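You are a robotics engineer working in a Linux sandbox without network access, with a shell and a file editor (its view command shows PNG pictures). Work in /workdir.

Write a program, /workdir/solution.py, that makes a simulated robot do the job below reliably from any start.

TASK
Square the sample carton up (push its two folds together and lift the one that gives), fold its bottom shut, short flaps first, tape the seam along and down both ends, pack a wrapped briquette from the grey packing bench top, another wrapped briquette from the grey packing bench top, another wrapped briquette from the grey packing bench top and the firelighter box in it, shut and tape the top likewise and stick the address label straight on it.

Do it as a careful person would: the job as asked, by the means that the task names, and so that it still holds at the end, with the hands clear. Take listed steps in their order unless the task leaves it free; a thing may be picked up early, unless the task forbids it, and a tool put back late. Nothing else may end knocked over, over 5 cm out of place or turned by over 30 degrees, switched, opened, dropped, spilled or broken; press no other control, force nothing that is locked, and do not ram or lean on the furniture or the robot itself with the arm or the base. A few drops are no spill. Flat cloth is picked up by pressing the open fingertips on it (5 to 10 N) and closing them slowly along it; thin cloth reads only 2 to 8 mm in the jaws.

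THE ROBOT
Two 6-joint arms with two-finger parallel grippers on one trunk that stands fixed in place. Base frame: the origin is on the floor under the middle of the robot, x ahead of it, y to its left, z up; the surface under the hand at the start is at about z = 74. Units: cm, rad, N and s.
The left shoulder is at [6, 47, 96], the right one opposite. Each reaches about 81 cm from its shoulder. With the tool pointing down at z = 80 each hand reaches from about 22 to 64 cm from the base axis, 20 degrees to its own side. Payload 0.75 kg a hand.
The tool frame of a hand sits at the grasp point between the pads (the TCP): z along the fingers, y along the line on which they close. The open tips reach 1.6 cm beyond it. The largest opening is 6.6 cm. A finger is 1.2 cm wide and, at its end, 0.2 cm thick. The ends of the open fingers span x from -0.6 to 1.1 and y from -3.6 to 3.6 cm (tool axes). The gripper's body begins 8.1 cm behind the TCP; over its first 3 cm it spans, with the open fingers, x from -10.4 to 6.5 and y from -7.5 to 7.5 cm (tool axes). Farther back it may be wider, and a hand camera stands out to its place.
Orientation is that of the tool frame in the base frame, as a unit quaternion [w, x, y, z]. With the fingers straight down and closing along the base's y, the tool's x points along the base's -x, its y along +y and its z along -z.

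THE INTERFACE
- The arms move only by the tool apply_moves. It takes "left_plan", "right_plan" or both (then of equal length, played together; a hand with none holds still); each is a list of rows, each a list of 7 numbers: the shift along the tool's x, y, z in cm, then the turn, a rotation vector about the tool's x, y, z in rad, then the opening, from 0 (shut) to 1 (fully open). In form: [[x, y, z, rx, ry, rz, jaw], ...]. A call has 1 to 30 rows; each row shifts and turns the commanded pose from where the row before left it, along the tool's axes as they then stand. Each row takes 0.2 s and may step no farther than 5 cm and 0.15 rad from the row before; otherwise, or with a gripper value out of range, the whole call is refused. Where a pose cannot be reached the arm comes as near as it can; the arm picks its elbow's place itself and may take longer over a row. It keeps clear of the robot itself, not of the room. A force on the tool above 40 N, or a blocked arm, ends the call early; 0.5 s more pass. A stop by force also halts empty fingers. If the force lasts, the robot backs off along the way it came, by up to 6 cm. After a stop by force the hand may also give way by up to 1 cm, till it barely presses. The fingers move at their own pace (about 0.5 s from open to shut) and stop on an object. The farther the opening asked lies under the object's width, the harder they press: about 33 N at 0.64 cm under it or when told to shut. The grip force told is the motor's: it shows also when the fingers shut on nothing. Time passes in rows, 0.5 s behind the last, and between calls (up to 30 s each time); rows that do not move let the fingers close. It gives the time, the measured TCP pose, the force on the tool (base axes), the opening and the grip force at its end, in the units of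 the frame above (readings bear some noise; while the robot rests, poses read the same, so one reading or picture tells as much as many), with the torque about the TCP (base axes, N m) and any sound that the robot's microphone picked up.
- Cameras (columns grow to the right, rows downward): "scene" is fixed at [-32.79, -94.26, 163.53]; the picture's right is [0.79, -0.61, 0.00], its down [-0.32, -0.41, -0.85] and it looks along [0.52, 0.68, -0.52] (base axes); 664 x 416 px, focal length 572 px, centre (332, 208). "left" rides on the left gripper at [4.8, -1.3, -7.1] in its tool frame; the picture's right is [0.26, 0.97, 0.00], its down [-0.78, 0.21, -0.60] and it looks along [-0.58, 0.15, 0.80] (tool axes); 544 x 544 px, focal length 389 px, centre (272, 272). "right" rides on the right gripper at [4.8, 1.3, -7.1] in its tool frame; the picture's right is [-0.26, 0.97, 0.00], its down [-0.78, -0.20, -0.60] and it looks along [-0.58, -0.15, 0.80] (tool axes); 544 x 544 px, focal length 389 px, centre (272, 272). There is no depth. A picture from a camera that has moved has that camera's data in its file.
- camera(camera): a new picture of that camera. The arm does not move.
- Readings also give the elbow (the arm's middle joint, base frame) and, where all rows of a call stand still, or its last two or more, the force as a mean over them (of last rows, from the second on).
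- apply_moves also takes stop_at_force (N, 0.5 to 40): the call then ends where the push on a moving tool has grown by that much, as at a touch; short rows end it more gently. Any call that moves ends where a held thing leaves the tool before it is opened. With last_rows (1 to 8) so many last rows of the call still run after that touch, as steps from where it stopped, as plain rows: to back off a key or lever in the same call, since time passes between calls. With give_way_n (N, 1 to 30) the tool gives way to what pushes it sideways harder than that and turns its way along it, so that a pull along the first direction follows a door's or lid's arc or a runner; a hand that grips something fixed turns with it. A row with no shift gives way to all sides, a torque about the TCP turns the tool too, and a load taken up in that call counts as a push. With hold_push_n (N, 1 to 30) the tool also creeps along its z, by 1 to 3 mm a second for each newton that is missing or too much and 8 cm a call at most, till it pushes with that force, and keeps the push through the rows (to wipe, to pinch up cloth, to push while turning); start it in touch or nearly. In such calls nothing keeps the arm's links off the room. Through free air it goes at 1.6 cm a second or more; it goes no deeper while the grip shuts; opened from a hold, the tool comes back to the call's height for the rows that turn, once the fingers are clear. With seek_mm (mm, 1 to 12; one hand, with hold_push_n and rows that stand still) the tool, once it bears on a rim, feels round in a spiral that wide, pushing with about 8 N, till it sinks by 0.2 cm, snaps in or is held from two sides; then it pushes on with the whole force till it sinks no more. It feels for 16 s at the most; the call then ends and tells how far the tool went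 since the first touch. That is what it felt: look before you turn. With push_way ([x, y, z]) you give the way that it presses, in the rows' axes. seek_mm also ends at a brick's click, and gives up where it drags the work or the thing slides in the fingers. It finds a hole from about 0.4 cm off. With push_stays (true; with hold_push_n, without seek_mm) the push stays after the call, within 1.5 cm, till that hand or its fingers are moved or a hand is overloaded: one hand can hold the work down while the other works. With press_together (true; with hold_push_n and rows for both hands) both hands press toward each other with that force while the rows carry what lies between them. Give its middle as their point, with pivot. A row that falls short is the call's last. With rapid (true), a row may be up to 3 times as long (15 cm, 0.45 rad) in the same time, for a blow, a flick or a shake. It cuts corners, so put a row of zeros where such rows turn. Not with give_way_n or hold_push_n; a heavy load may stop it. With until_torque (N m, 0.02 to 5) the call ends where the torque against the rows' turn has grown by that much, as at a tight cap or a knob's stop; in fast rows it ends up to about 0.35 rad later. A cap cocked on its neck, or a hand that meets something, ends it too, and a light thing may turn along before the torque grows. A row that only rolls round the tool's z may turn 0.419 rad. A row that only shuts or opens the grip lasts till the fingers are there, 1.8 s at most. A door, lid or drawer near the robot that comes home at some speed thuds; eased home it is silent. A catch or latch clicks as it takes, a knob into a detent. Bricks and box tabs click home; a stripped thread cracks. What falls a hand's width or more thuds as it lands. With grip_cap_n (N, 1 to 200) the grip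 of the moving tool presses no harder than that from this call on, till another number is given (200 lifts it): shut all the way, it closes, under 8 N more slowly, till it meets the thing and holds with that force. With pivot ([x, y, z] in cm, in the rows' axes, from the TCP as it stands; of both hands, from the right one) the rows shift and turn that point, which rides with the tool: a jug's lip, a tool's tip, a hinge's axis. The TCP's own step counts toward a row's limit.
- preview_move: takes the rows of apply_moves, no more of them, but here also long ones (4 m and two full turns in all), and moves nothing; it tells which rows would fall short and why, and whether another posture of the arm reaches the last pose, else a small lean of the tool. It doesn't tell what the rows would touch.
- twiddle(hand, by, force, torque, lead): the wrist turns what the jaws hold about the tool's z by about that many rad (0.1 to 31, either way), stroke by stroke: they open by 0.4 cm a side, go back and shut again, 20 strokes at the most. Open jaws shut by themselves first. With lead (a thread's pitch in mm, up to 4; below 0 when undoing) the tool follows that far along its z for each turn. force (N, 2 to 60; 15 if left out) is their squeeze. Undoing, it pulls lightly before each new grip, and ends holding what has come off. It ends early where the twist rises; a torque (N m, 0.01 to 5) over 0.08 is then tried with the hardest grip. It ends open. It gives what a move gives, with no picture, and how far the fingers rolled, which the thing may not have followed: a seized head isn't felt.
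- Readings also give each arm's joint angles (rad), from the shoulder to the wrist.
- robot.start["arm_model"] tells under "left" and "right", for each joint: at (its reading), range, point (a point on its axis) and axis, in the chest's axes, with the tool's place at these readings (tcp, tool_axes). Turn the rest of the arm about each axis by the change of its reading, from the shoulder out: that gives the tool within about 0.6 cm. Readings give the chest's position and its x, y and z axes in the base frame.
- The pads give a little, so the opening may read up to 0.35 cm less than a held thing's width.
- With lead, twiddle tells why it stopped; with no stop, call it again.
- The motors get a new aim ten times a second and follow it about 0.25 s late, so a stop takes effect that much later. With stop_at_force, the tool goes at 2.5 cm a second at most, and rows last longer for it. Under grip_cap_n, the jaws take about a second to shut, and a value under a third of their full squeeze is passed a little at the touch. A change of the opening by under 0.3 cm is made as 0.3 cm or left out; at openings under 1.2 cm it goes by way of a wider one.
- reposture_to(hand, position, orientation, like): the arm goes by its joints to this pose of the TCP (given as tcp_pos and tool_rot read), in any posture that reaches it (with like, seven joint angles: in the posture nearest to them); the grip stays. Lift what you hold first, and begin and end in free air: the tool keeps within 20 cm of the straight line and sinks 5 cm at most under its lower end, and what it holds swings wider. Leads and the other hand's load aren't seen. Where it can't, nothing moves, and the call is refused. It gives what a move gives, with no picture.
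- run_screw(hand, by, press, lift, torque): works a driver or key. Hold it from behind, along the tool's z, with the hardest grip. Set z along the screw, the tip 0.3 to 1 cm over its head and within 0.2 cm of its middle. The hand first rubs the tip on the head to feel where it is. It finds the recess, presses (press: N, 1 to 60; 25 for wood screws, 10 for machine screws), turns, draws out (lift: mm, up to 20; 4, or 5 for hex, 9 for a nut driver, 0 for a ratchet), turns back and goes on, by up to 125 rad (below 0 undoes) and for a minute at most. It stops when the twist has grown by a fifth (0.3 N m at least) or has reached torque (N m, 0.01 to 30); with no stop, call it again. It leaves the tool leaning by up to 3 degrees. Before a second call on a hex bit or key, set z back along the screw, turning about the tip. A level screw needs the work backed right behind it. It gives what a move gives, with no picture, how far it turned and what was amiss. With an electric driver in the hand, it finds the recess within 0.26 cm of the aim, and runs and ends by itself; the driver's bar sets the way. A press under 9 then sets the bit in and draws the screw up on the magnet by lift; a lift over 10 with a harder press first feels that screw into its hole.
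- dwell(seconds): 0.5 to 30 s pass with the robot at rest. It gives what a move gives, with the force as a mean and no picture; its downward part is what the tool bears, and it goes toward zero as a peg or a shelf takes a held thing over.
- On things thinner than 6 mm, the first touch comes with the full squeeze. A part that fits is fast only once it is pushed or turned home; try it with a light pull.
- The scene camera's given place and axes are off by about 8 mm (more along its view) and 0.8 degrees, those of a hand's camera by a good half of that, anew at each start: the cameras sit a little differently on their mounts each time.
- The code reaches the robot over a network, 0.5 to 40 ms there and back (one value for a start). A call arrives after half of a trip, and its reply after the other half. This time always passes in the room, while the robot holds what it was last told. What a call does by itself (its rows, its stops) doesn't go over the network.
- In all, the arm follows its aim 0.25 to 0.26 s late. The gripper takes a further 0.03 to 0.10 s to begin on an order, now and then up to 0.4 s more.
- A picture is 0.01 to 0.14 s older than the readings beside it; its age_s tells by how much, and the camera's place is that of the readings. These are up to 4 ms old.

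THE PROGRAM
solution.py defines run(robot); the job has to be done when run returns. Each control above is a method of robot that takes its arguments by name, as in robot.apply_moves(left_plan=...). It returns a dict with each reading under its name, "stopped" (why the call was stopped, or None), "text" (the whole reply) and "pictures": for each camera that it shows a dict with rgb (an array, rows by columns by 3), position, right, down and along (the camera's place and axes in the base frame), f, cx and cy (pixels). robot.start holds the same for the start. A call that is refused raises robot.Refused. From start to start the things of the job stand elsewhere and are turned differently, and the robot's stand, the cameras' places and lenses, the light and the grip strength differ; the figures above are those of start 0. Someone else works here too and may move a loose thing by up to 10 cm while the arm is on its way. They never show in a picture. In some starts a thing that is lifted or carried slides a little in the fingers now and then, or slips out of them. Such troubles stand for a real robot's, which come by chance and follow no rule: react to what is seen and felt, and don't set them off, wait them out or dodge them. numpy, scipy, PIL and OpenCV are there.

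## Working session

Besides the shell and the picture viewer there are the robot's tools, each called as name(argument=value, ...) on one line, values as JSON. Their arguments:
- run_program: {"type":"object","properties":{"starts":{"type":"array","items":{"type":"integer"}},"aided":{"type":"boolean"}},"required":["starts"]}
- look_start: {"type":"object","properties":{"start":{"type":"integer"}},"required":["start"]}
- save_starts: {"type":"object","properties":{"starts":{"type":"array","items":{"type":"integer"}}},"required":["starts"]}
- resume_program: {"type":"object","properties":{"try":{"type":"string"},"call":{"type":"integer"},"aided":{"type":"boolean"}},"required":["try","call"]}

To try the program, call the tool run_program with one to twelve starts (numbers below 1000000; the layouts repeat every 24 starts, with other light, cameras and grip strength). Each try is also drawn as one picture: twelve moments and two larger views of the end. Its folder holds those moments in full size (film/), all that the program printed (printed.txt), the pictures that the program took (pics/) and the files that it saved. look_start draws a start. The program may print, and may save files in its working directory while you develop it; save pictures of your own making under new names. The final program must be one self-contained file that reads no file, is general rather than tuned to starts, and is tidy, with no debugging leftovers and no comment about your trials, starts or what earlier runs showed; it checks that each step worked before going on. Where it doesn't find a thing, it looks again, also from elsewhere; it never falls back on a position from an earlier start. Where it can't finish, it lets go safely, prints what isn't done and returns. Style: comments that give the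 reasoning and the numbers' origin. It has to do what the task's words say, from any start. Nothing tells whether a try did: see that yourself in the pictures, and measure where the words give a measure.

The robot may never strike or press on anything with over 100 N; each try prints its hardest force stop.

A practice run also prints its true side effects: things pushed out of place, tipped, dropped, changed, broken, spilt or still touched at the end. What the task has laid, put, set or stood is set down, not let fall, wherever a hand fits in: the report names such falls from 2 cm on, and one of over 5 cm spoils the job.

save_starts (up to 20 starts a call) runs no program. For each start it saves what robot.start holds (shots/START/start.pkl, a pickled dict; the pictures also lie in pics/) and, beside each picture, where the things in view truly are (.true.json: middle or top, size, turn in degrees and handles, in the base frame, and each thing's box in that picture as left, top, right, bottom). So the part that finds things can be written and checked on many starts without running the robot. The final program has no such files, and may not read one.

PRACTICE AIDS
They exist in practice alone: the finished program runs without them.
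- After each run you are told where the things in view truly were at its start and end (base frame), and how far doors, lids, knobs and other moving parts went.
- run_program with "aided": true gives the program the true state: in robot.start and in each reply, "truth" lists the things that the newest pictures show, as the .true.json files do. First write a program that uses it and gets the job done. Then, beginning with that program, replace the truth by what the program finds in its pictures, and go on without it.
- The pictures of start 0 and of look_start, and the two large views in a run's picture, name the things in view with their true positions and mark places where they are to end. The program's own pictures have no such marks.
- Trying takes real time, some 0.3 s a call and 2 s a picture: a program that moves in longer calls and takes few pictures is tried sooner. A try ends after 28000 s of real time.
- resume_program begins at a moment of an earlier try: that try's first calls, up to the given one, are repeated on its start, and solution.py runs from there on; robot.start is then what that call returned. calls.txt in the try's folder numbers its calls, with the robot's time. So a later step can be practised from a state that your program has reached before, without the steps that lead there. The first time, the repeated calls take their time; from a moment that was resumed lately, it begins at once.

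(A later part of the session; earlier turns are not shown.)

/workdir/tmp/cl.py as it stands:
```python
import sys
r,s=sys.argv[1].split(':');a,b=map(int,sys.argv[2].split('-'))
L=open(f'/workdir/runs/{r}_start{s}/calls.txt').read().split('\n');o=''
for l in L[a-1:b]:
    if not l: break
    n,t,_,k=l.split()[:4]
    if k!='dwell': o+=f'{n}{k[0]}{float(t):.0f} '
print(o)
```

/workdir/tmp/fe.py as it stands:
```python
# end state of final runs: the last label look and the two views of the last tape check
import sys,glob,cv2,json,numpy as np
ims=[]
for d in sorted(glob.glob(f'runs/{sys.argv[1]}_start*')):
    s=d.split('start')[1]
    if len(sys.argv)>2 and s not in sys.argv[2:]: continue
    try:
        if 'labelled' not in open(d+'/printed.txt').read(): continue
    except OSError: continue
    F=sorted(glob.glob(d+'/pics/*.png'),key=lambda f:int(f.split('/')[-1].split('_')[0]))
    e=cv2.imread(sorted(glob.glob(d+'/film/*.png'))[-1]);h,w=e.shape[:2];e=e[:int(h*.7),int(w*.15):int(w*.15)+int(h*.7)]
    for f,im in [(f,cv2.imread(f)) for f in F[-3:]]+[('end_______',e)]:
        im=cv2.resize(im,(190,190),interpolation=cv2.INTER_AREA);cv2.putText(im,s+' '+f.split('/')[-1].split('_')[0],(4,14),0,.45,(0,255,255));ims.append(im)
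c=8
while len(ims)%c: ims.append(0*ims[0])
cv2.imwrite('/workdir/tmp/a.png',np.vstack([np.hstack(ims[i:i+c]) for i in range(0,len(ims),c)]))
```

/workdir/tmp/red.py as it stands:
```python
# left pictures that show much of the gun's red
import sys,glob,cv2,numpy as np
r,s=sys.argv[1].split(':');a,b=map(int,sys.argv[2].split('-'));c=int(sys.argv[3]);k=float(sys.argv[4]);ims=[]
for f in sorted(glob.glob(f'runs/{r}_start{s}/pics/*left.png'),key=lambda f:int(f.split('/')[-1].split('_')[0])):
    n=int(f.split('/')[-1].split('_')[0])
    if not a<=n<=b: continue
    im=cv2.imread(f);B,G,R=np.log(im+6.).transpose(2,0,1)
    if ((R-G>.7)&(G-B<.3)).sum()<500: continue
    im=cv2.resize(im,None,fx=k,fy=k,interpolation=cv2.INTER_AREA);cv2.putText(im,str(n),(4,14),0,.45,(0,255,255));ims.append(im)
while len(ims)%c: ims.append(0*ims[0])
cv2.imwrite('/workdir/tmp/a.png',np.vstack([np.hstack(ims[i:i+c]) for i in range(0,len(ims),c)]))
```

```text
truly, at the start (base frame, cm): wrapped briquette middle [28.6, -13.0, 75.9], turned -9.0 degrees; sample carton inside top [38.0, 28.6, 81.8], turned -127.0 degrees; wrapped briquette middle [25.6, -3.2, 75.9], turned 18.0 degrees; wrapped briquette middle [29.3, -25.1, 75.9], turned -16.0 degrees; firelighter box middle [49.8, -21.2, 75.5], turned -63.0 degrees; address label middle [42.5, -7.9, 81.5], turned -74.0 degrees; label feeder middle [45.0, -7.2, 77.7], turned -74.0 degrees; sample carton right top flap middle [37.3, 6.0, 74.4], turned to -0.0 degrees (shut 90.0, open 0.0); sample carton back top flap middle [39.7, 8.6, 75.1], turned to 0.0 degrees (shut 90.0, open 0.0); sample carton back wall middle [32.6, 13.9, 75.1], turned to 178.0 degrees (shut 90.0, open 0.0); sample carton back bottom flap middle [25.5, 19.2, 75.1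], turned to 0.0 degrees (shut 90.0, open 0.0); sample carton front bottom flap middle [34.5, 31.2, 74.2], turned to 0.0 degrees (shut 90.0, open 0.0); sample carton left wall middle [43.7, 28.7, 74.8], turned to 2.0 degrees (shut 90.0, open 0.0); sample carton left bottom flap middle [36.9, 33.8, 74.8], turned to 0.0 degrees (shut 90.0, open 0.0); sample carton front top flap middle [48.7, 20.6, 74.2], turned to 0.0 degrees (shut 90.0, open 0.0); sample carton left top flap middle [50.5, 23.6, 74.8], turned to 0.0 degrees (shut 90.0, open 0.0)
truly, at the end (base frame, cm): address label middle [34.1, 21.2, 84.5], turned -25.0 degrees; sample carton left top flap middle [40.2, 26.7, 83.9], turned to 89.9 degrees (shut 90.0, open 0.0); sample carton back top flap middle [33.4, 21.7, 84.3], turned to 90.1 degrees (shut 90.0, open 0.0); sample carton left wall middle [41.8, 30.2, 79.2], turned to 88.9 degrees (shut 90.0, open 0.0); sample carton front top flap middle [40.5, 18.6, 84.3], turned to 90.2 degrees (shut 90.0, open 0.0); sample carton back wall middle [30.0, 23.3, 79.2], turned to 91.1 degrees (shut 90.0, open 0.0); red tape gun middle [39.9, 51.4, 76.9], turned 22.0 degrees; sample carton right top flap middle [33.7, 13.5, 83.9], turned to 89.9 degrees (shut 90.0, open 0.0); grate middle [39.0, -53.2, 74.8], turned 0.0 degrees; narrow clay tile middle [51.9, -55.5, 79.0], turned -90.0 degrees; narrow clay tile middle [55.3, -55.5, 79.0], turned -90.0 degrees; wide clay tile middle [58.7, -55.5, 79.0], turned -90.0 degrees; sample carton right wall middle [32.1, 10.1, 79.2], turned to 88.9 degrees (shut 90.0, open 0.0)
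truly, parts that move: sample carton right top flap turns from 90 (shut) to 0 (open) degrees: -0 at the start, -0 to 139.1 on the way, 89.9 at the end; sample carton back top flap turns from 90 (shut) to 0 (open) degrees: 0 at the start, -1.7 to 90.3 on the way, 90.1 at the end; sample carton back wall turns from 90 (shut) to 0 (open) degrees: 178 at the start, 45 to 178 on the way, 91.1 at the end; sample carton back bottom flap turns from 90 (shut) to 0 (open) degrees: 0 at the start, -0.9 to 90.6 on the way, 90 at the end; sample carton front bottom flap turns from 90 (shut) to 0 (open) degrees: 0 at the start, -1.3 to 90.6 on the way, 90 at the end; sample carton left wall turns from 90 (shut) to 0 (open) degrees: 2 at the start, 2 to 135 on the way, 88.9 at the end; sample carton left bottom flap turns from 90 (shut) to 0 (open) degrees: 0 at the start, 0 to 172 on the way, 89.7 at the end; sample carton front top flap turns from 90 (shut) to 0 (open) degrees: 0 at the start, -75.8 to 90.3 on the way, 90.2 at the end
The carton is packed, taped and labelled.

start 253: the program ran to its end; ended at 1592 s after 825 calls; force stops 0; side effects: none; picture: runs/115_start253/film.png
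truly, at the start (base frame, cm): sample carton middle [34.5, 26.5, 74.2], turned -90.0 degrees; wrapped briquette middle [27.0, -21.3, 75.9], turned 4.0 degrees; sample carton inside top [30.0, 26.5, 81.8], turned -90.0 degrees; wrapped briquette middle [27.0, -6.5, 75.9], turned 0.0 degrees; wrapped briquette middle [27.0, -13.9, 75.9], turned 2.0 degrees; firelighter box middle [40.5, -23.5, 75.5], turned -35.0 degrees; address label middle [44.5, -9.5, 81.5], turned -90.0 degrees; sample carton left wall middle [34.5, 30.0, 74.8], turned to 2.0 degrees (shut 90.0, open 0.0); sample carton back wall middle [34.5, 11.5, 75.1], turned to 178.0 degrees (shut 90.0, open 0.0); sample carton front top flap middle [43.4, 26.5, 74.2], turned to 0.0 degrees (shut 90.0, open 0.0); sample carton left top flap middle [43.0, 30.0, 74.8], turned to 0.0 degrees (shut 90.0, open 0.0); sample carton back top flap middle [43.4, 11.5, 75.1], turned to 0.0 degrees (shut 90.0, open 0.0); sample carton front bottom flap middle [25.6, 26.5, 74.2], turned to 0.0 degrees (shut 90.0, open 0.0); sample carton left bottom flap middle [26.0, 30.0, 74.8], turned to 0.0 degrees (shut 90.0, open 0.0); sample carton back bottom flap middle [25.6, 11.5, 75.1], turned to 0.0 degrees (shut 90.0, open 0.0); sample carton right wall middle [34.5, 8.0, 74.4], turned to 2.0 degrees (shut 90.0, open 0.0)
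truly, at the end (base frame, cm): sample carton middle [30.0, 22.9, 86.6], turned -113.0 degrees; wrapped briquette middle [26.3, -28.2, 75.9], turned -178.0 degrees; wrapped briquette middle [27.0, -13.9, 75.9], turned 2.0 degrees; firelighter box middle [40.5, -23.5, 75.5], turned -35.0 degrees; address label middle [44.5, -9.5, 81.5], turned -90.0 degrees; wrapped briquette middle [27.0, -21.3, 75.9], turned 4.0 degrees; sample carton front bottom flap middle [33.5, 21.4, 91.7], turned to 90.6 degrees (shut 90.0, open 0.0); sample carton left wall middle [41.3, 30.1, 86.6], turned to 88.4 degrees (shut 90.0, open 0.0); sample carton back bottom flap middle [40.5, 18.1, 91.7], turned to 90.6 degrees (shut 90.0, open 0.0); sample carton right bottom flap middle [34.2, 12.9, 90.8], turned to 97.8 degrees (shut 90.0, open 0.0); sample carton left top flap middle [41.3, 30.1, 78.2], turned to -0.1 degrees (shut 90.0, open 0.0); sample carton front top flap middle [30.0, 22.9, 77.8], turned to 0.8 degrees (shut 90.0, open 0.0); grate middle [39.0, -53.2, 74.8], turned 0.0 degrees; narrow clay tile middle [51.9, -55.5, 79.0], turned -90.0 degrees; sample carton back top flap middle [43.9, 16.7, 77.8], turned to 1.2 degrees (shut 90.0, open 0.0); narrow clay tile middle [55.3, -55.5, 79.0], turned -90.0 degrees
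truly, parts that move: sample carton left wall turns from 90 (shut) to 0 (open) degrees: 2 at the start, 2 to 135 on the way, 88.4 at the end; sample carton back wall turns from 90 (shut) to 0 (open) degrees: 178 at the start, 45 to 178 on the way, 91.6 at the end; sample carton front top flap turns from 90 (shut) to 0 (open) degrees: 0 at the start, -1 to 4.6 on the way, 0.8 at the end; sample carton left top flap turns from 90 (shut) to 0 (open) degrees: 0 at the start, -0.1 to 0 on the way, -0.1 at the end; sample carton back top flap turns from 90 (shut) to 0 (open) degrees: 0 at the start, -0.8 to 4 on the way, 1.2 at the end; sample carton front bottom flap turns from 90 (shut) to 0 (open) degrees: 0 at the start, -1.5 to 90.7 on the way, 90.6 at the end; sample carton left bottom flap turns from 90 (shut) to 0 (open) degrees: 0 at the start, 0 to 172 on the way, 97.8 at the end; sample carton back bottom flap turns from 90 (shut) to 0 (open) degrees: 0 at the start, -1.5 to 90.6 on the way, 90.6 at the end
Trying to tape the bottom: stopped in row 22 (left hand): the held thing left the tool; the commanded pose is now the measured one.
Trying to tape the bottom: the tape gun is no longer where it was.
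Trying to tape the bottom: there is no room to grasp the tape gun.
Trying to tape the bottom: the tape gun is no longer where it was.
Trying to tape the bottom: there is no room to grasp the tape gun.
Trying to put the tape gun back: there is no room to grasp the tape gun.
Trying to put the tape gun back: there is no room to grasp the tape gun.
Trying to put the tape gun back: the tape gun is no longer where it was.
Trying to put the tape gun back: the tape gun is no longer where it was.
Trying to put the tape gun back: the tape gun is no longer where it was.
Not done: tape the bottom; turn the carton over and open its top; pack the first briquette; pack the second briquette; pack the third briquette; pack the firelighter box; fold the top's short flaps; fold the top's long flaps; tack the top shut; tape the top; stick the label on; have it straight; put the tape gun back.

start 254: the program ran to its end; ended at 1783 s after 762 calls; force stops 0; side effects: none; picture: runs/115_start254/film.png
truly, at the start (base frame, cm): wrapped briquette middle [27.0, -6.5, 75.9], turned 0.0 degrees; sample carton inside top [30.0, 26.5, 81.8], turned -90.0 degrees; wrapped briquette middle [27.0, -13.9, 75.9], turned 2.0 degrees; wrapped briquette middle [27.0, -21.3, 75.9], turned 4.0 degrees; firelighter box middle [48.0, -29.2, 75.5], turned -64.0 degrees; address label middle [44.5, -9.5, 81.5], turned -90.0 degrees; sample carton back wall middle [34.5, 11.5, 75.1], turned to 178.0 degrees (shut 90.0, open 0.0); sample carton back top flap middle [43.4, 11.5, 75.1], turned to 0.0 degrees (shut 90.0, open 0.0); sample carton right wall middle [34.5, 8.0, 74.4], turned to 2.0 degrees (shut 90.0, open 0.0); sample carton right top flap middle [43.0, 8.0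, 74.4], turned to -0.0 degrees (shut 90.0, open 0.0); sample carton front top flap middle [43.4, 26.5, 74.2], turned to 0.0 degrees (shut 90.0, open 0.0); sample carton left wall middle [34.5, 30.0, 74.8], turned to 2.0 degrees (shut 90.0, open 0.0); sample carton left top flap middle [43.0, 30.0, 74.8], turned to 0.0 degrees (shut 90.0, open 0.0); sample carton back bottom flap middle [25.6, 11.5, 75.1], turned to 0.0 degrees (shut 90.0, open 0.0); label feeder middle [47.1, -9.5, 77.7], turned -90.0 degrees; sample carton front bottom flap middle [25.6, 26.5, 74.2], turned to 0.0 degrees (shut 90.0, open 0.0)
truly, at the end (base frame, cm): address label middle [33.9, 21.7, 84.5], turned -24.0 degrees; sample carton left top flap middle [39.8, 27.3, 83.9], turned to 89.9 degrees (shut 90.0, open 0.0); sample carton back top flap middle [33.2, 22.1, 84.3], turned to 90.1 degrees (shut 90.0, open 0.0); sample carton front top flap middle [40.3, 19.1, 84.3], turned to 90.2 degrees (shut 90.0, open 0.0); sample carton back wall middle [29.7, 23.7, 79.2], turned to 90.9 degrees (shut 90.0, open 0.0); red tape gun middle [36.6, 52.2, 76.9], turned 15.0 degrees; sample carton right top flap middle [33.7, 13.9, 83.9], turned to 89.9 degrees (shut 90.0, open 0.0); grate middle [39.0, -53.2, 74.8], turned 0.0 degrees; narrow clay tile middle [51.9, -55.5, 79.0], turned -90.0 degrees; narrow clay tile middle [55.3, -55.5, 79.0], turned -90.0 degrees; sample carton right wall middle [32.2, 10.4, 79.2], turned to 89.1 degrees (shut 90.0, open 0.0); wide clay tile middle [58.7, -55.5, 79.0], turned -90.0 degrees
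truly, parts that move: sample carton back wall turns from 90 (shut) to 0 (open) degrees: 178 at the start, 45 to 178 on the way, 90.9 at the end; sample carton back top flap turns from 90 (shut) to 0 (open) degrees: 0 at the start, -2.2 to 90.3 on the way, 90.1 at the end; sample carton right wall turns from 90 (shut) to 0 (open) degrees: 2 at the start, 2 to 135 on the way, 89.1 at the end; sample carton right top flap turns from 90 (shut) to 0 (open) degrees: -0 at the start, -0 to 138.2 on the way, 89.9 at the end; sample carton front top flap turns from 90 (shut) to 0 (open) degrees: 0 at the start, -78.4 to 90.3 on the way, 90.2 at the end; sample carton left wall turns from 90 (shut) to 0 (open) degrees: 2 at the start, 2 to 135 on the way, 89.1 at the end; sample carton left top flap turns from 90 (shut) to 0 (open) degrees: 0 at the start, 0 to 137.9 on the way, 89.9 at the end; sample carton back bottom flap turns from 90 (shut) to 0 (open) degrees: 0 at the start, -1.5 to 90.5 on the way, 90 at the end
The carton is packed, taped and labelled.

start 255: the program ran to its end; ended at 1693 s after 701 calls; force stops 0; side effects: none; picture: runs/115_start255/film.png
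truly, at the start (base frame, cm): wrapped briquette middle [36.4, -0.7, 75.9], turned 89.0 degrees; sample carton inside top [30.0, 36.5, 81.8], turned -90.0 degrees; wrapped briquette middle [27.0, -3.9, 75.9], turned 2.0 degrees; wrapped briquette middle [33.4, -11.8, 75.9], turned 172.0 degrees; firelighter box middle [47.0, -18.7, 75.5], turned 122.0 degrees; address label middle [44.5, 0.5, 81.5], turned -90.0 degrees; label feeder middle [47.1, 0.5, 77.7], turned -90.0 degrees; sample carton right wall middle [34.5, 18.0, 74.4], turned to 2.0 degrees (shut 90.0, open 0.0); sample carton left top flap middle [43.0, 40.0, 74.8], turned to 0.0 degrees (shut 90.0, open 0.0); sample carton left wall middle [34.5, 40.0, 74.8], turned to 2.0 degrees (shut 90.0, open 0.0); sample carton front top flap middle [43.4, 36.5, 74.2], turned to 0.0 degrees (shut 90.0, open 0.0); sample carton right top flap middle [43.0, 18.0, 74.4], turned to -0.0 degrees (shut 90.0, open 0.0); sample carton right bottom flap middle [26.0, 18.0, 74.4], turned to -0.0 degrees (shut 90.0, open 0.0); sample carton back wall middle [34.5, 21.5, 75.1], turned to 178.0 degrees (shut 90.0, open 0.0); sample carton back top flap middle [43.4, 21.5, 75.1], turned to 0.0 degrees (shut 90.0, open 0.0); sample carton left bottom flap middle [26.0, 40.0, 74.8], turned to 0.0 degrees (shut 90.0, open 0.0)
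truly, at the end (base frame, cm): sample carton middle [40.4, 22.1, 79.2], turned -110.0 degrees; address label middle [30.3, 25.4, 84.5], turned -20.0 degrees; sample carton back top flap middle [29.4, 25.7, 84.3], turned to 90.1 degrees (shut 90.0, open 0.0); sample carton front top flap middle [36.8, 23.4, 84.3], turned to 90.2 degrees (shut 90.0, open 0.0); sample carton left wall middle [36.9, 35.1, 79.2], turned to 88.8 degrees (shut 90.0, open 0.0); sample carton back wall middle [25.8, 27.0, 79.2], turned to 91.2 degrees (shut 90.0, open 0.0); sample carton right top flap middle [30.6, 17.6, 83.9], turned to 89.9 degrees (shut 90.0, open 0.0); grate middle [39.0, -43.2, 74.8], turned 0.0 degrees; narrow clay tile middle [51.9, -45.5, 79.0], turned -90.0 degrees; narrow clay tile middle [55.3, -45.5, 79.0], turned -90.0 degrees; ash pan middle [39.8, -58.0, 75.8], turned -90.0 degrees; sample carton right wall middle [29.3, 14.0, 79.2], turned to 88.8 degrees (shut 90.0, open 0.0); red tape gun middle [35.9, 61.7, 76.9], turned 10.0 degrees; wide clay tile middle [58.7, -45.5, 79.0], turned -90.0 degrees; slotted block middle [57.0, -45.5, 75.3], turned -90.0 degrees; wide clay tile middle [62.1, -45.5, 79.0], turned -90.0 degrees
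truly, parts that move: sample carton right wall turns from 90 (shut) to 0 (open) degrees: 2 at the start, 2 to 135 on the way, 88.8 at the end; sample carton left top flap turns from 90 (shut) to 0 (open) degrees: 0 at the start, 0 to 138.9 on the way, 89.9 at the end; sample carton left wall turns from 90 (shut) to 0 (open) degrees: 2 at the start, 2 to 135 on the way, 88.8 at the end; sample carton front top flap turns from 90 (shut) to 0 (open) degrees: 0 at the start, -76.1 to 90.3 on the way, 90.2 at the end; sample carton right top flap turns from 90 (shut) to 0 (open) degrees: -0 at the start, -0 to 138.9 on the way, 89.9 at the end; sample carton right bottom flap turns from 90 (shut) to 0 (open) degrees: -0 at the start, -0 to 172 on the way, 89.7 at the end; sample carton back wall turns from 90 (shut) to 0 (open) degrees: 178 at the start, 45 to 178 on the way, 91.2 at the end; sample carton back top flap turns from 90 (shut) to 0 (open) degrees: 0 at the start, -2.1 to 90.3 on the way, 90.1 at the end
The carton is packed, taped and labelled.

start 256: the program ran to its end; ended at 1753 s after 753 calls; force stops 0; side effects: none; picture: runs/115_start256/film.png
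truly, at the start (base frame, cm): sample carton middle [38.5, 32.4, 74.2], turned -93.0 degrees; wrapped briquette middle [28.4, -19.0, 75.9], turned 4.0 degrees; sample carton inside top [34.0, 32.7, 81.8], turned -93.0 degrees; wrapped briquette middle [30.9, -7.6, 75.9], turned 29.0 degrees; wrapped briquette middle [27.3, 0.9, 75.9], turned 0.0 degrees; firelighter box middle [50.9, -24.2, 75.5], turned -6.0 degrees; address label middle [48.4, -1.9, 81.5], turned -75.0 degrees; sample carton back wall middle [37.6, 17.5, 75.1], turned to 178.0 degrees (shut 90.0, open 0.0); sample carton back bottom flap middle [28.7, 18.0, 75.1], turned to 0.0 degrees (shut 90.0, open 0.0); sample carton right wall middle [37.4, 14.0, 74.4], turned to 2.0 degrees (shut 90.0, open 0.0); sample carton right bottom flap middle [28.9, 14.5, 74.4], turned to -0.0 degrees (shut 90.0, open 0.0); sample carton back top flap middle [46.4, 17.0, 75.1], turned to 0.0 degrees (shut 90.0, open 0.0); sample carton front bottom flap middle [29.6, 33.0, 74.2], turned to 0.0 degrees (shut 90.0, open 0.0); sample carton right top flap middle [45.9, 13.5, 74.4], turned to -0.0 degrees (shut 90.0, open 0.0); sample carton left wall middle [38.7, 36.0, 74.8], turned to 2.0 degrees (shut 90.0, open 0.0); sample carton left bottom flap middle [30.2, 36.5, 74.8], turned to 0.0 degrees (shut 90.0, open 0.0)
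truly, at the end (base frame, cm): address label middle [30.7, 23.5, 84.5], turned -21.0 degrees; sample carton left top flap middle [36.1, 29.8, 83.9], turned to 89.9 degrees (shut 90.0, open 0.0); sample carton back top flap middle [29.9, 24.3, 84.3], turned to 90.1 degrees (shut 90.0, open 0.0); sample carton front top flap middle [37.2, 21.6, 84.3], turned to 90.2 degrees (shut 90.0, open 0.0); sample carton left wall middle [37.4, 33.4, 79.2], turned to 89.9 degrees (shut 90.0, open 0.0); sample carton back wall middle [26.3, 25.6, 79.2], turned to 90.1 degrees (shut 90.0, open 0.0); grate middle [39.0, -48.2, 74.8], turned 0.0 degrees; narrow clay tile middle [51.9, -50.5, 79.0], turned -90.0 degrees; narrow clay tile middle [55.3, -50.5, 79.0], turned -90.0 degrees; red tape gun middle [41.7, 60.8, 76.9], turned 8.0 degrees; wide clay tile middle [58.7, -50.5, 79.0], turned -90.0 degrees; ash pan middle [39.7, -63.0, 75.8], turned -90.0 degrees; slotted block middle [57.0, -50.5, 75.3], turned -90.0 degrees; wide clay tile middle [62.1, -50.5, 79.0], turned -90.0 degrees
truly, parts that move: sample carton back wall turns from 90 (shut) to 0 (open) degrees: 178 at the start, 45 to 178 on the way, 90.1 at the end; sample carton back bottom flap turns from 90 (shut) to 0 (open) degrees: 0 at the start, -0.1 to 90.5 on the way, 90 at the end; sample carton right wall turns from 90 (shut) to 0 (open) degrees: 2 at the start, 2 to 135 on the way, 89.9 at the end; sample carton right bottom flap turns from 90 (shut) to 0 (open) degrees: -0 at the start, -0 to 172 on the way, 89.7 at the end; sample carton back top flap turns from 90 (shut) to 0 (open) degrees: 0 at the start, -2.2 to 90.3 on the way, 90.1 at the end; sample carton front bottom flap turns from 90 (shut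) to 0 (open) degrees: 0 at the start, 0 to 90.5 on the way, 90 at the end; sample carton right top flap turns from 90 (shut) to 0 (open) degrees: -0 at the start, -0 to 140.1 on the way, 89.9 at the end; sample carton left wall turns from 90 (shut) to 0 (open) degrees: 2 at the start, 2 to 135 on the way, 89.9 at the end
The carton is packed, taped and labelled.

start 257: the program ran to its end; ended at 1815 s after 759 calls; force stops 0; side effects: none; picture: runs/115_start257/film.png
truly, at the start (base frame, cm): wrapped briquette middle [29.1, -17.4, 75.9], turned -23.0 degrees; sample carton inside top [32.4, 27.6, 81.8], turned -81.0 degrees; wrapped briquette middle [31.8, -3.8, 75.9], turned 6.0 degrees; wrapped briquette middle [43.1, -18.9, 75.9], turned 153.0 degrees; firelighter box middle [44.4, -31.7, 75.5], turned -60.0 degrees; address label middle [45.1, -5.7, 81.5], turned -94.0 degrees; label feeder middle [47.7, -5.9, 77.7], turned -94.0 degrees; sample carton right bottom flap middle [31.2, 8.7, 74.4], turned to -0.0 degrees (shut 90.0, open 0.0); sample carton right wall middle [39.6, 10.0, 74.4], turned to 2.0 degrees (shut 90.0, open 0.0); sample carton back bottom flap middle [30.3, 12.1, 75.1], turned to 0.0 degrees (shut 90.0, open 0.0); sample carton back wall middle [39.1, 13.5, 75.1], turned to 178.0 degrees (shut 90.0, open 0.0); sample carton front bottom flap middle [28.0, 26.9, 74.2], turned to 0.0 degrees (shut 90.0, open 0.0); sample carton left bottom flap middle [27.9, 30.5, 74.8], turned to 0.0 degrees (shut 90.0, open 0.0); sample carton back top flap middle [47.9, 14.8, 75.1], turned to 0.0 degrees (shut 90.0, open 0.0); sample carton left wall middle [36.3, 31.8, 74.8], turned to 2.0 degrees (shut 90.0,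 open 0.0); sample carton front top flap middle [45.6, 29.6, 74.2], turned to 0.0 degrees (shut 90.0, open 0.0)
truly, at the end (base frame, cm): address label middle [33.3, 21.8, 84.5], turned -24.0 degrees; sample carton left top flap middle [39.4, 27.5, 83.9], turned to 89.9 degrees (shut 90.0, open 0.0); sample carton back top flap middle [32.7, 22.3, 84.3], turned to 90.2 degrees (shut 90.0, open 0.0); sample carton left wall middle [40.9, 31.0, 79.2], turned to 89.0 degrees (shut 90.0, open 0.0); sample carton front top flap middle [39.8, 19.3, 84.3], turned to 90.2 degrees (shut 90.0, open 0.0); sample carton back wall middle [29.2, 23.9, 79.2], turned to 91.0 degrees (shut 90.0, open 0.0); sample carton right top flap middle [33.1, 14.1, 83.9], turned to 89.9 degrees (shut 90.0, open 0.0); red tape gun middle [41.5, 51.2, 76.9], turned 12.0 degrees; grate middle [39.0, -53.2, 74.8], turned 0.0 degrees; narrow clay tile middle [51.9, -55.5, 79.0], turned -90.0 degrees; narrow clay tile middle [55.3, -55.5, 79.0], turned -90.0 degrees; sample carton right wall middle [31.6, 10.6, 79.2], turned to 89.0 degrees (shut 90.0, open 0.0); wide clay tile middle [58.7, -55.5, 79.0], turned -90.0 degrees
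truly, parts that move: sample carton right bottom flap turns from 90 (shut) to 0 (open) degrees: -0 at the start, -0 to 172 on the way, 89.7 at the end; sample carton right wall turns from 90 (shut) to 0 (open) degrees: 2 at the start, 2 to 135 on the way, 89 at the end; sample carton back bottom flap turns from 90 (shut) to 0 (open) degrees: 0 at the start, -1.5 to 90.6 on the way, 90 at the end; sample carton back wall turns from 90 (shut) to 0 (open) degrees: 178 at the start, 45 to 178 on the way, 91 at the end; sample carton front bottom flap turns from 90 (shut) to 0 (open) degrees: 0 at the start, -1.5 to 90.6 on the way, 90 at the end; sample carton left bottom flap turns from 90 (shut) to 0 (open) degrees: 0 at the start, 0 to 172 on the way, 89.7 at the end; sample carton back top flap turns from 90 (shut) to 0 (open) degrees: 0 at the start, -1.8 to 90.3 on the way, 90.2 at the end; sample carton left wall turns from 90 (shut) to 0 (open) degrees: 2 at the start, 2 to 135 on the way, 89 at the end
Trying to pack the firelighter box: stopped in row 8 (left hand): the held thing left the tool; the commanded pose is now the measured one.
The carton is packed, taped and labelled.

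start 258: the program ran to its end; ended at 1768 s after 734 calls; force stops 0; side effects: none; picture: runs/115_start258/film.png
truly, at the start (base frame, cm): wrapped briquette middle [27.0, -18.9, 75.9], turned 2.0 degrees; sample carton inside top [30.0, 21.5, 81.8], turned -90.0 degrees; wrapped briquette middle [27.0, -26.3, 75.9], turned 4.0 degrees; wrapped briquette middle [27.0, -11.5, 75.9], turned 0.0 degrees; firelighter box middle [46.0, -27.4, 75.5], turned 174.0 degrees; address label middle [44.5, -14.5, 81.5], turned -90.0 degrees; sample carton back wall middle [34.5, 6.5, 75.1], turned to 178.0 degrees (shut 90.0, open 0.0); sample carton back bottom flap middle [25.6, 6.5, 75.1], turned to 0.0 degrees (shut 90.0, open 0.0); sample carton left wall middle [34.5, 25.0, 74.8], turned to 2.0 degrees (shut 90.0, open 0.0); sample carton front bottom flap middle [25.6, 21.5, 74.2], turned to 0.0 degrees (shut 90.0, open 0.0); sample carton right wall middle [34.5, 3.0, 74.4], turned to 2.0 degrees (shut 90.0, open 0.0); sample carton back top flap middle [43.4, 6.5, 75.1], turned to 0.0 degrees (shut 90.0, open 0.0); sample carton left bottom flap middle [26.0, 25.0, 74.8], turned to 0.0 degrees (shut 90.0, open 0.0); sample carton right bottom flap middle [26.0, 3.0, 74.4], turned to -0.0 degrees (shut 90.0, open 0.0); sample carton front top flap middle [43.4, 21.5, 74.2], turned to 0.0 degrees (shut 90.0, open 0.0); sample carton left top flap middle [43.0, 25.0, 74.8], turned to 0.0 degrees (shut 90.0, open 0.0)
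truly, at the end (base frame, cm): sample carton middle [43.4, 18.3, 79.2], turned -113.0 degrees; address label middle [33.6, 22.1, 84.5], turned -22.0 degrees; sample carton left top flap middle [39.1, 28.1, 83.9], turned to 89.9 degrees (shut 90.0, open 0.0); sample carton back top flap middle [32.7, 22.8, 84.3], turned to 90.1 degrees (shut 90.0, open 0.0); sample carton left wall middle [40.6, 31.6, 79.2], turned to 89.7 degrees (shut 90.0, open 0.0); sample carton front top flap middle [39.9, 19.8, 84.3], turned to 90.2 degrees (shut 90.0, open 0.0); red tape gun middle [35.7, 47.2, 76.9], turned 11.0 degrees; sample carton back wall middle [29.2, 24.2, 79.2], turned to 90.3 degrees (shut 90.0, open 0.0); sample carton right top flap middle [33.4, 14.5, 83.9], turned to 89.9 degrees (shut 90.0, open 0.0); grate middle [39.0, -58.2, 74.8], turned 0.0 degrees; narrow clay tile middle [51.9, -60.5, 79.0], turned -90.0 degrees; sample carton right wall middle [32.0, 11.0, 79.2], turned to 89.7 degrees (shut 90.0, open 0.0); narrow clay tile middle [55.3, -60.5, 79.0], turned -90.0 degrees; label feeder middle [47.1, -14.5, 77.7], turned -90.0 degrees
truly, parts that move: sample carton back wall turns from 90 (shut) to 0 (open) degrees: 178 at the start, 45 to 178 on the way, 90.3 at the end; sample carton back bottom flap turns from 90 (shut) to 0 (open) degrees: 0 at the start, -1.3 to 90.9 on the way, 90 at the end; sample carton left wall turns from 90 (shut) to 0 (open) degrees: 2 at the start, 2 to 135 on the way, 89.7 at the end; sample carton front bottom flap turns from 90 (shut) to 0 (open) degrees: 0 at the start, -1.5 to 90.9 on the way, 90 at the end; sample carton right wall turns from 90 (shut) to 0 (open) degrees: 2 at the start, 2 to 135 on the way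, 89.7 at the end; sample carton back top flap turns from 90 (shut) to 0 (open) degrees: 0 at the start, -2.2 to 90.3 on the way, 90.1 at the end; sample carton left bottom flap turns from 90 (shut) to 0 (open) degrees: 0 at the start, 0 to 172 on the way, 89.7 at the end; sample carton right bottom flap turns from 90 (shut) to 0 (open) degrees: -0 at the start, -0 to 172 on the way, 89.7 at the end
The carton is packed, taped and labelled.

start 259: the program ran to its end; ended at 1862 s after 825 calls; force stops 0; side effects: none; picture: runs/115_start259/film.png
truly, at the start (base frame, cm): wrapped briquette middle [27.8, -6.9, 75.9], turned 3.0 degrees; sample carton inside top [33.1, 23.3, 81.8], turned -109.0 degrees; wrapped briquette middle [25.9, -18.3, 75.9], turned -12.0 degrees; wrapped briquette middle [38.5, -25.7, 75.9], turned 114.0 degrees; firelighter box middle [52.7, -22.6, 75.5], turned 28.0 degrees; address label middle [45.6, -9.7, 81.5], turned -72.0 degrees; sample carton back wall middle [32.3, 7.7, 75.1], turned to 178.0 degrees (shut 90.0, open 0.0); sample carton back bottom flap middle [23.9, 10.6, 75.1], turned to 0.0 degrees (shut 90.0, open 0.0); sample carton right wall middle [31.2, 4.3, 74.4], turned to 2.0 degrees (shut 90.0, open 0.0); sample carton back top flap middle [40.7, 4.7, 75.1], turned to 0.0 degrees (shut 90.0, open 0.0); sample carton right bottom flap middle [23.2, 7.2, 74.4], turned to -0.0 degrees (shut 90.0, open 0.0); sample carton right top flap middle [39.2, 1.6, 74.4], turned to -0.0 degrees (shut 90.0, open 0.0); sample carton left wall middle [38.4, 25.1, 74.8], turned to 2.0 degrees (shut 90.0, open 0.0); sample carton front bottom flap middle [28.9, 24.7, 74.2], turned to 0.0 degrees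 (shut 90.0, open 0.0); sample carton left bottom flap middle [30.4, 27.9, 74.8], turned to 0.0 degrees (shut 90.0, open 0.0); sample carton front top flap middle [45.7, 18.9, 74.2], turned to 0.0 degrees (shut 90.0, open 0.0)
truly, at the end (base frame, cm): sample carton middle [42.8, 17.6, 79.2], turned -116.0 degrees; address label middle [32.8, 22.0, 84.5], turned -26.0 degrees; sample carton back top flap middle [32.3, 22.5, 84.3], turned to 90.1 degrees (shut 90.0, open 0.0); sample carton left wall middle [40.8, 30.9, 79.2], turned to 89.3 degrees (shut 90.0, open 0.0); sample carton front top flap middle [39.3, 19.3, 84.3], turned to 90.2 degrees (shut 90.0, open 0.0); sample carton back wall middle [28.9, 24.2, 79.2], turned to 90.7 degrees (shut 90.0, open 0.0); sample carton right top flap middle [32.5, 14.3, 83.9], turned to 89.9 degrees (shut 90.0, open 0.0); grate middle [39.0, -53.2, 74.8], turned 0.0 degrees; red tape gun middle [44.9, 53.6, 76.9], turned -9.0 degrees; narrow clay tile middle [51.9, -55.5, 79.0], turned -90.0 degrees; narrow clay tile middle [55.3, -55.5, 79.0], turned -90.0 degrees; sample carton right wall middle [30.9, 10.9, 79.2], turned to 89.3 degrees (shut 90.0, open 0.0); wide clay tile middle [58.7, -55.5, 79.0], turned -90.0 degrees
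truly, parts that move: sample carton back wall turns from 90 (shut) to 0 (open) degrees: 178 at the start, 45 to 178 on the way, 90.7 at the end; sample carton back bottom flap turns from 90 (shut) to 0 (open) degrees: 0 at the start, -1.2 to 90.7 on the way, 90 at the end; sample carton right wall turns from 90 (shut) to 0 (open) degrees: 2 at the start, 2 to 135 on the way, 89.3 at the end; sample carton back top flap turns from 90 (shut) to 0 (open) degrees: 0 at the start, -2 to 90.3 on the way, 90.1 at the end; sample carton right bottom flap turns from 90 (shut) to 0 (open) degrees: -0 at the start, -0 to 172 on the way, 89.7 at the end; sample carton right top flap turns from 90 (shut) to 0 (open) degrees: -0 at the start, -0.1 to 138.1 on the way, 89.9 at the end; sample carton left wall turns from 90 (shut) to 0 (open) degrees: 2 at the start, 2 to 135 on the way, 89.3 at the end; sample carton front bottom flap turns from 90 (shut) to 0 (open) degrees: 0 at the start, -1.5 to 90.6 on the way, 90 at the end
Trying to fold the bottom's short flaps: the carton does not stand where it was set.
The carton is packed, taped and labelled.

start 260: the program ran to its end; ended at 1756 s after 737 calls; force stops 0; side effects: none; picture: runs/115_start260/film.png
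truly, at the start (base frame, cm): wrapped briquette middle [27.4, -4.6, 75.9], turned -161.0 degrees; sample carton inside top [29.7, 31.0, 81.8], turned -116.0 degrees; wrapped briquette middle [33.8, -13.6, 75.9], turned -13.0 degrees; wrapped briquette middle [25.7, -22.3, 75.9], turned -3.0 degrees; firelighter box middle [49.6, -27.9, 75.5], turned 41.0 degrees; address label middle [47.4, -10.4, 81.5], turned -84.0 degrees; sample carton left top flap middle [42.9, 28.5, 74.8], turned to 0.0 degrees (shut 90.0, open 0.0); sample carton left wall middle [35.3, 32.2, 74.8], turned to 2.0 degrees (shut 90.0, open 0.0); sample carton front top flap middle [41.7, 25.2, 74.2], turned to 0.0 degrees (shut 90.0, open 0.0); sample carton back top flap middle [35.2, 11.7, 75.1], turned to 0.0 degrees (shut 90.0, open 0.0); sample carton back wall middle [27.2, 15.6, 75.1], turned to 178.0 degrees (shut 90.0, open 0.0); sample carton left bottom flap middle [27.6, 35.9, 74.8], turned to 0.0 degrees (shut 90.0, open 0.0); sample carton front bottom flap middle [25.8, 32.9, 74.2], turned to 0.0 degrees (shut 90.0, open 0.0); sample carton right top flap middle [33.3, 8.7, 74.4], turned to -0.0 degrees (shut 90.0, open 0.0); sample carton back bottom flap middle [19.2, 19.5, 75.1], turned to 0.0 degrees (shut 90.0, open 0.0); carton leaflet middle [62.8, 20.1, 87.3], turned -90.0 degrees
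truly, at the end (base frame, cm): address label middle [36.3, 18.4, 84.5], turned -20.0 degrees; sample carton left top flap middle [36.0, 26.6, 83.9], turned to 90.0 degrees (shut 90.0, open 0.0); sample carton back top flap middle [29.8, 20.9, 84.3], turned to 90.1 degrees (shut 90.0, open 0.0); sample carton left wall middle [37.2, 30.2, 79.2], turned to 89.2 degrees (shut 90.0, open 0.0); sample carton front top flap middle [37.1, 18.4, 84.3], turned to 90.3 degrees (shut 90.0, open 0.0); sample carton back wall middle [26.2, 22.2, 79.2], turned to 90.8 degrees (shut 90.0, open 0.0); sample carton right top flap middle [30.9, 12.7, 83.9], turned to 90.0 degrees (shut 90.0, open 0.0); grate middle [39.0, -53.2, 74.8], turned 0.0 degrees; red tape gun middle [45.9, 53.1, 76.9], turned 15.0 degrees; narrow clay tile middle [51.9, -55.5, 79.0], turned -90.0 degrees; narrow clay tile middle [55.3, -55.5, 79.0], turned -90.0 degrees; wide clay tile middle [58.7, -55.5, 79.0], turned -90.0 degrees; sample carton right wall middle [29.7, 9.1, 79.2], turned to 89.2 degrees (shut 90.0, open 0.0)
truly, parts that move: sample carton left top flap turns from 90 (shut) to 0 (open) degrees: 0 at the start, 0 to 137.8 on the way, 90 at the end; sample carton left wall turns from 90 (shut) to 0 (open) degrees: 2 at the start, 2 to 135 on the way, 89.2 at the end; sample carton front top flap turns from 90 (shut) to 0 (open) degrees: 0 at the start, -75.6 to 90.3 on the way, 90.3 at the end; sample carton back top flap turns from 90 (shut) to 0 (open) degrees: 0 at the start, -2 to 90.3 on the way, 90.1 at the end; sample carton back wall turns from 90 (shut) to 0 (open) degrees: 178 at the start, 45 to 178 on the way, 90.8 at the end; sample carton left bottom flap turns from 90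 (shut) to 0 (open) degrees: 0 at the start, 0 to 172 on the way, 89.7 at the end; sample carton front bottom flap turns from 90 (shut) to 0 (open) degrees: 0 at the start, -1.5 to 90.6 on the way, 90 at the end; sample carton right top flap turns from 90 (shut) to 0 (open) degrees: -0 at the start, -0 to 139.2 on the way, 90 at the end
The carton is packed, taped and labelled.
```

```bash
cd /workdir; python3 tmp/fe.py 115; cp tmp/a.png tmp/b.png; python3 tmp/cl.py 115:253 255-420; python3 tmp/red.py 115:253 255-520 10 .28
```

```text
255c583 256a586 257a591 258r592 259r592 260a594 261a597 263c598 264a605 265a606 267c607 268r609 269r610 270a613 271a616 272a622 273a625 275c626 276a629 278c630 279a634 281c635 282a637 284c638 285a643 287c644 288a647 290c648 291a656 293c657 294a661 296c662 297a667 299c668 300a670 302c671 303a678 304a682 306c683 307a686 309c687 310a693 312c694 313a698 315c698 316a702 318c703 319a705 321c706 322a708 324c709 325a712 326a715 328c716 329a718 331c719 332a721 334c722 335a726 337c727 338r728 339r728 340a732 342c733 343a738 345c739 346a743 348c744 349a746 351c748 352a753 354c754 355a757 357c758 358a766 360c767 361a770 363c771 364a776 366c778 367a780 369c781 370a787 371a791 373c792 374a795 376c796 377a803 379c804 380a808 382c809 383r811 384r811 385a814 387c816 388a820 390c821 391a825 393c826 394a829 396c830 397a835 399c836 400a839 402c840 403a848 405c849 406a852 408c853 409a858 411c860 412a862 414c863 415a869 416a872 418c873 419a876 
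```

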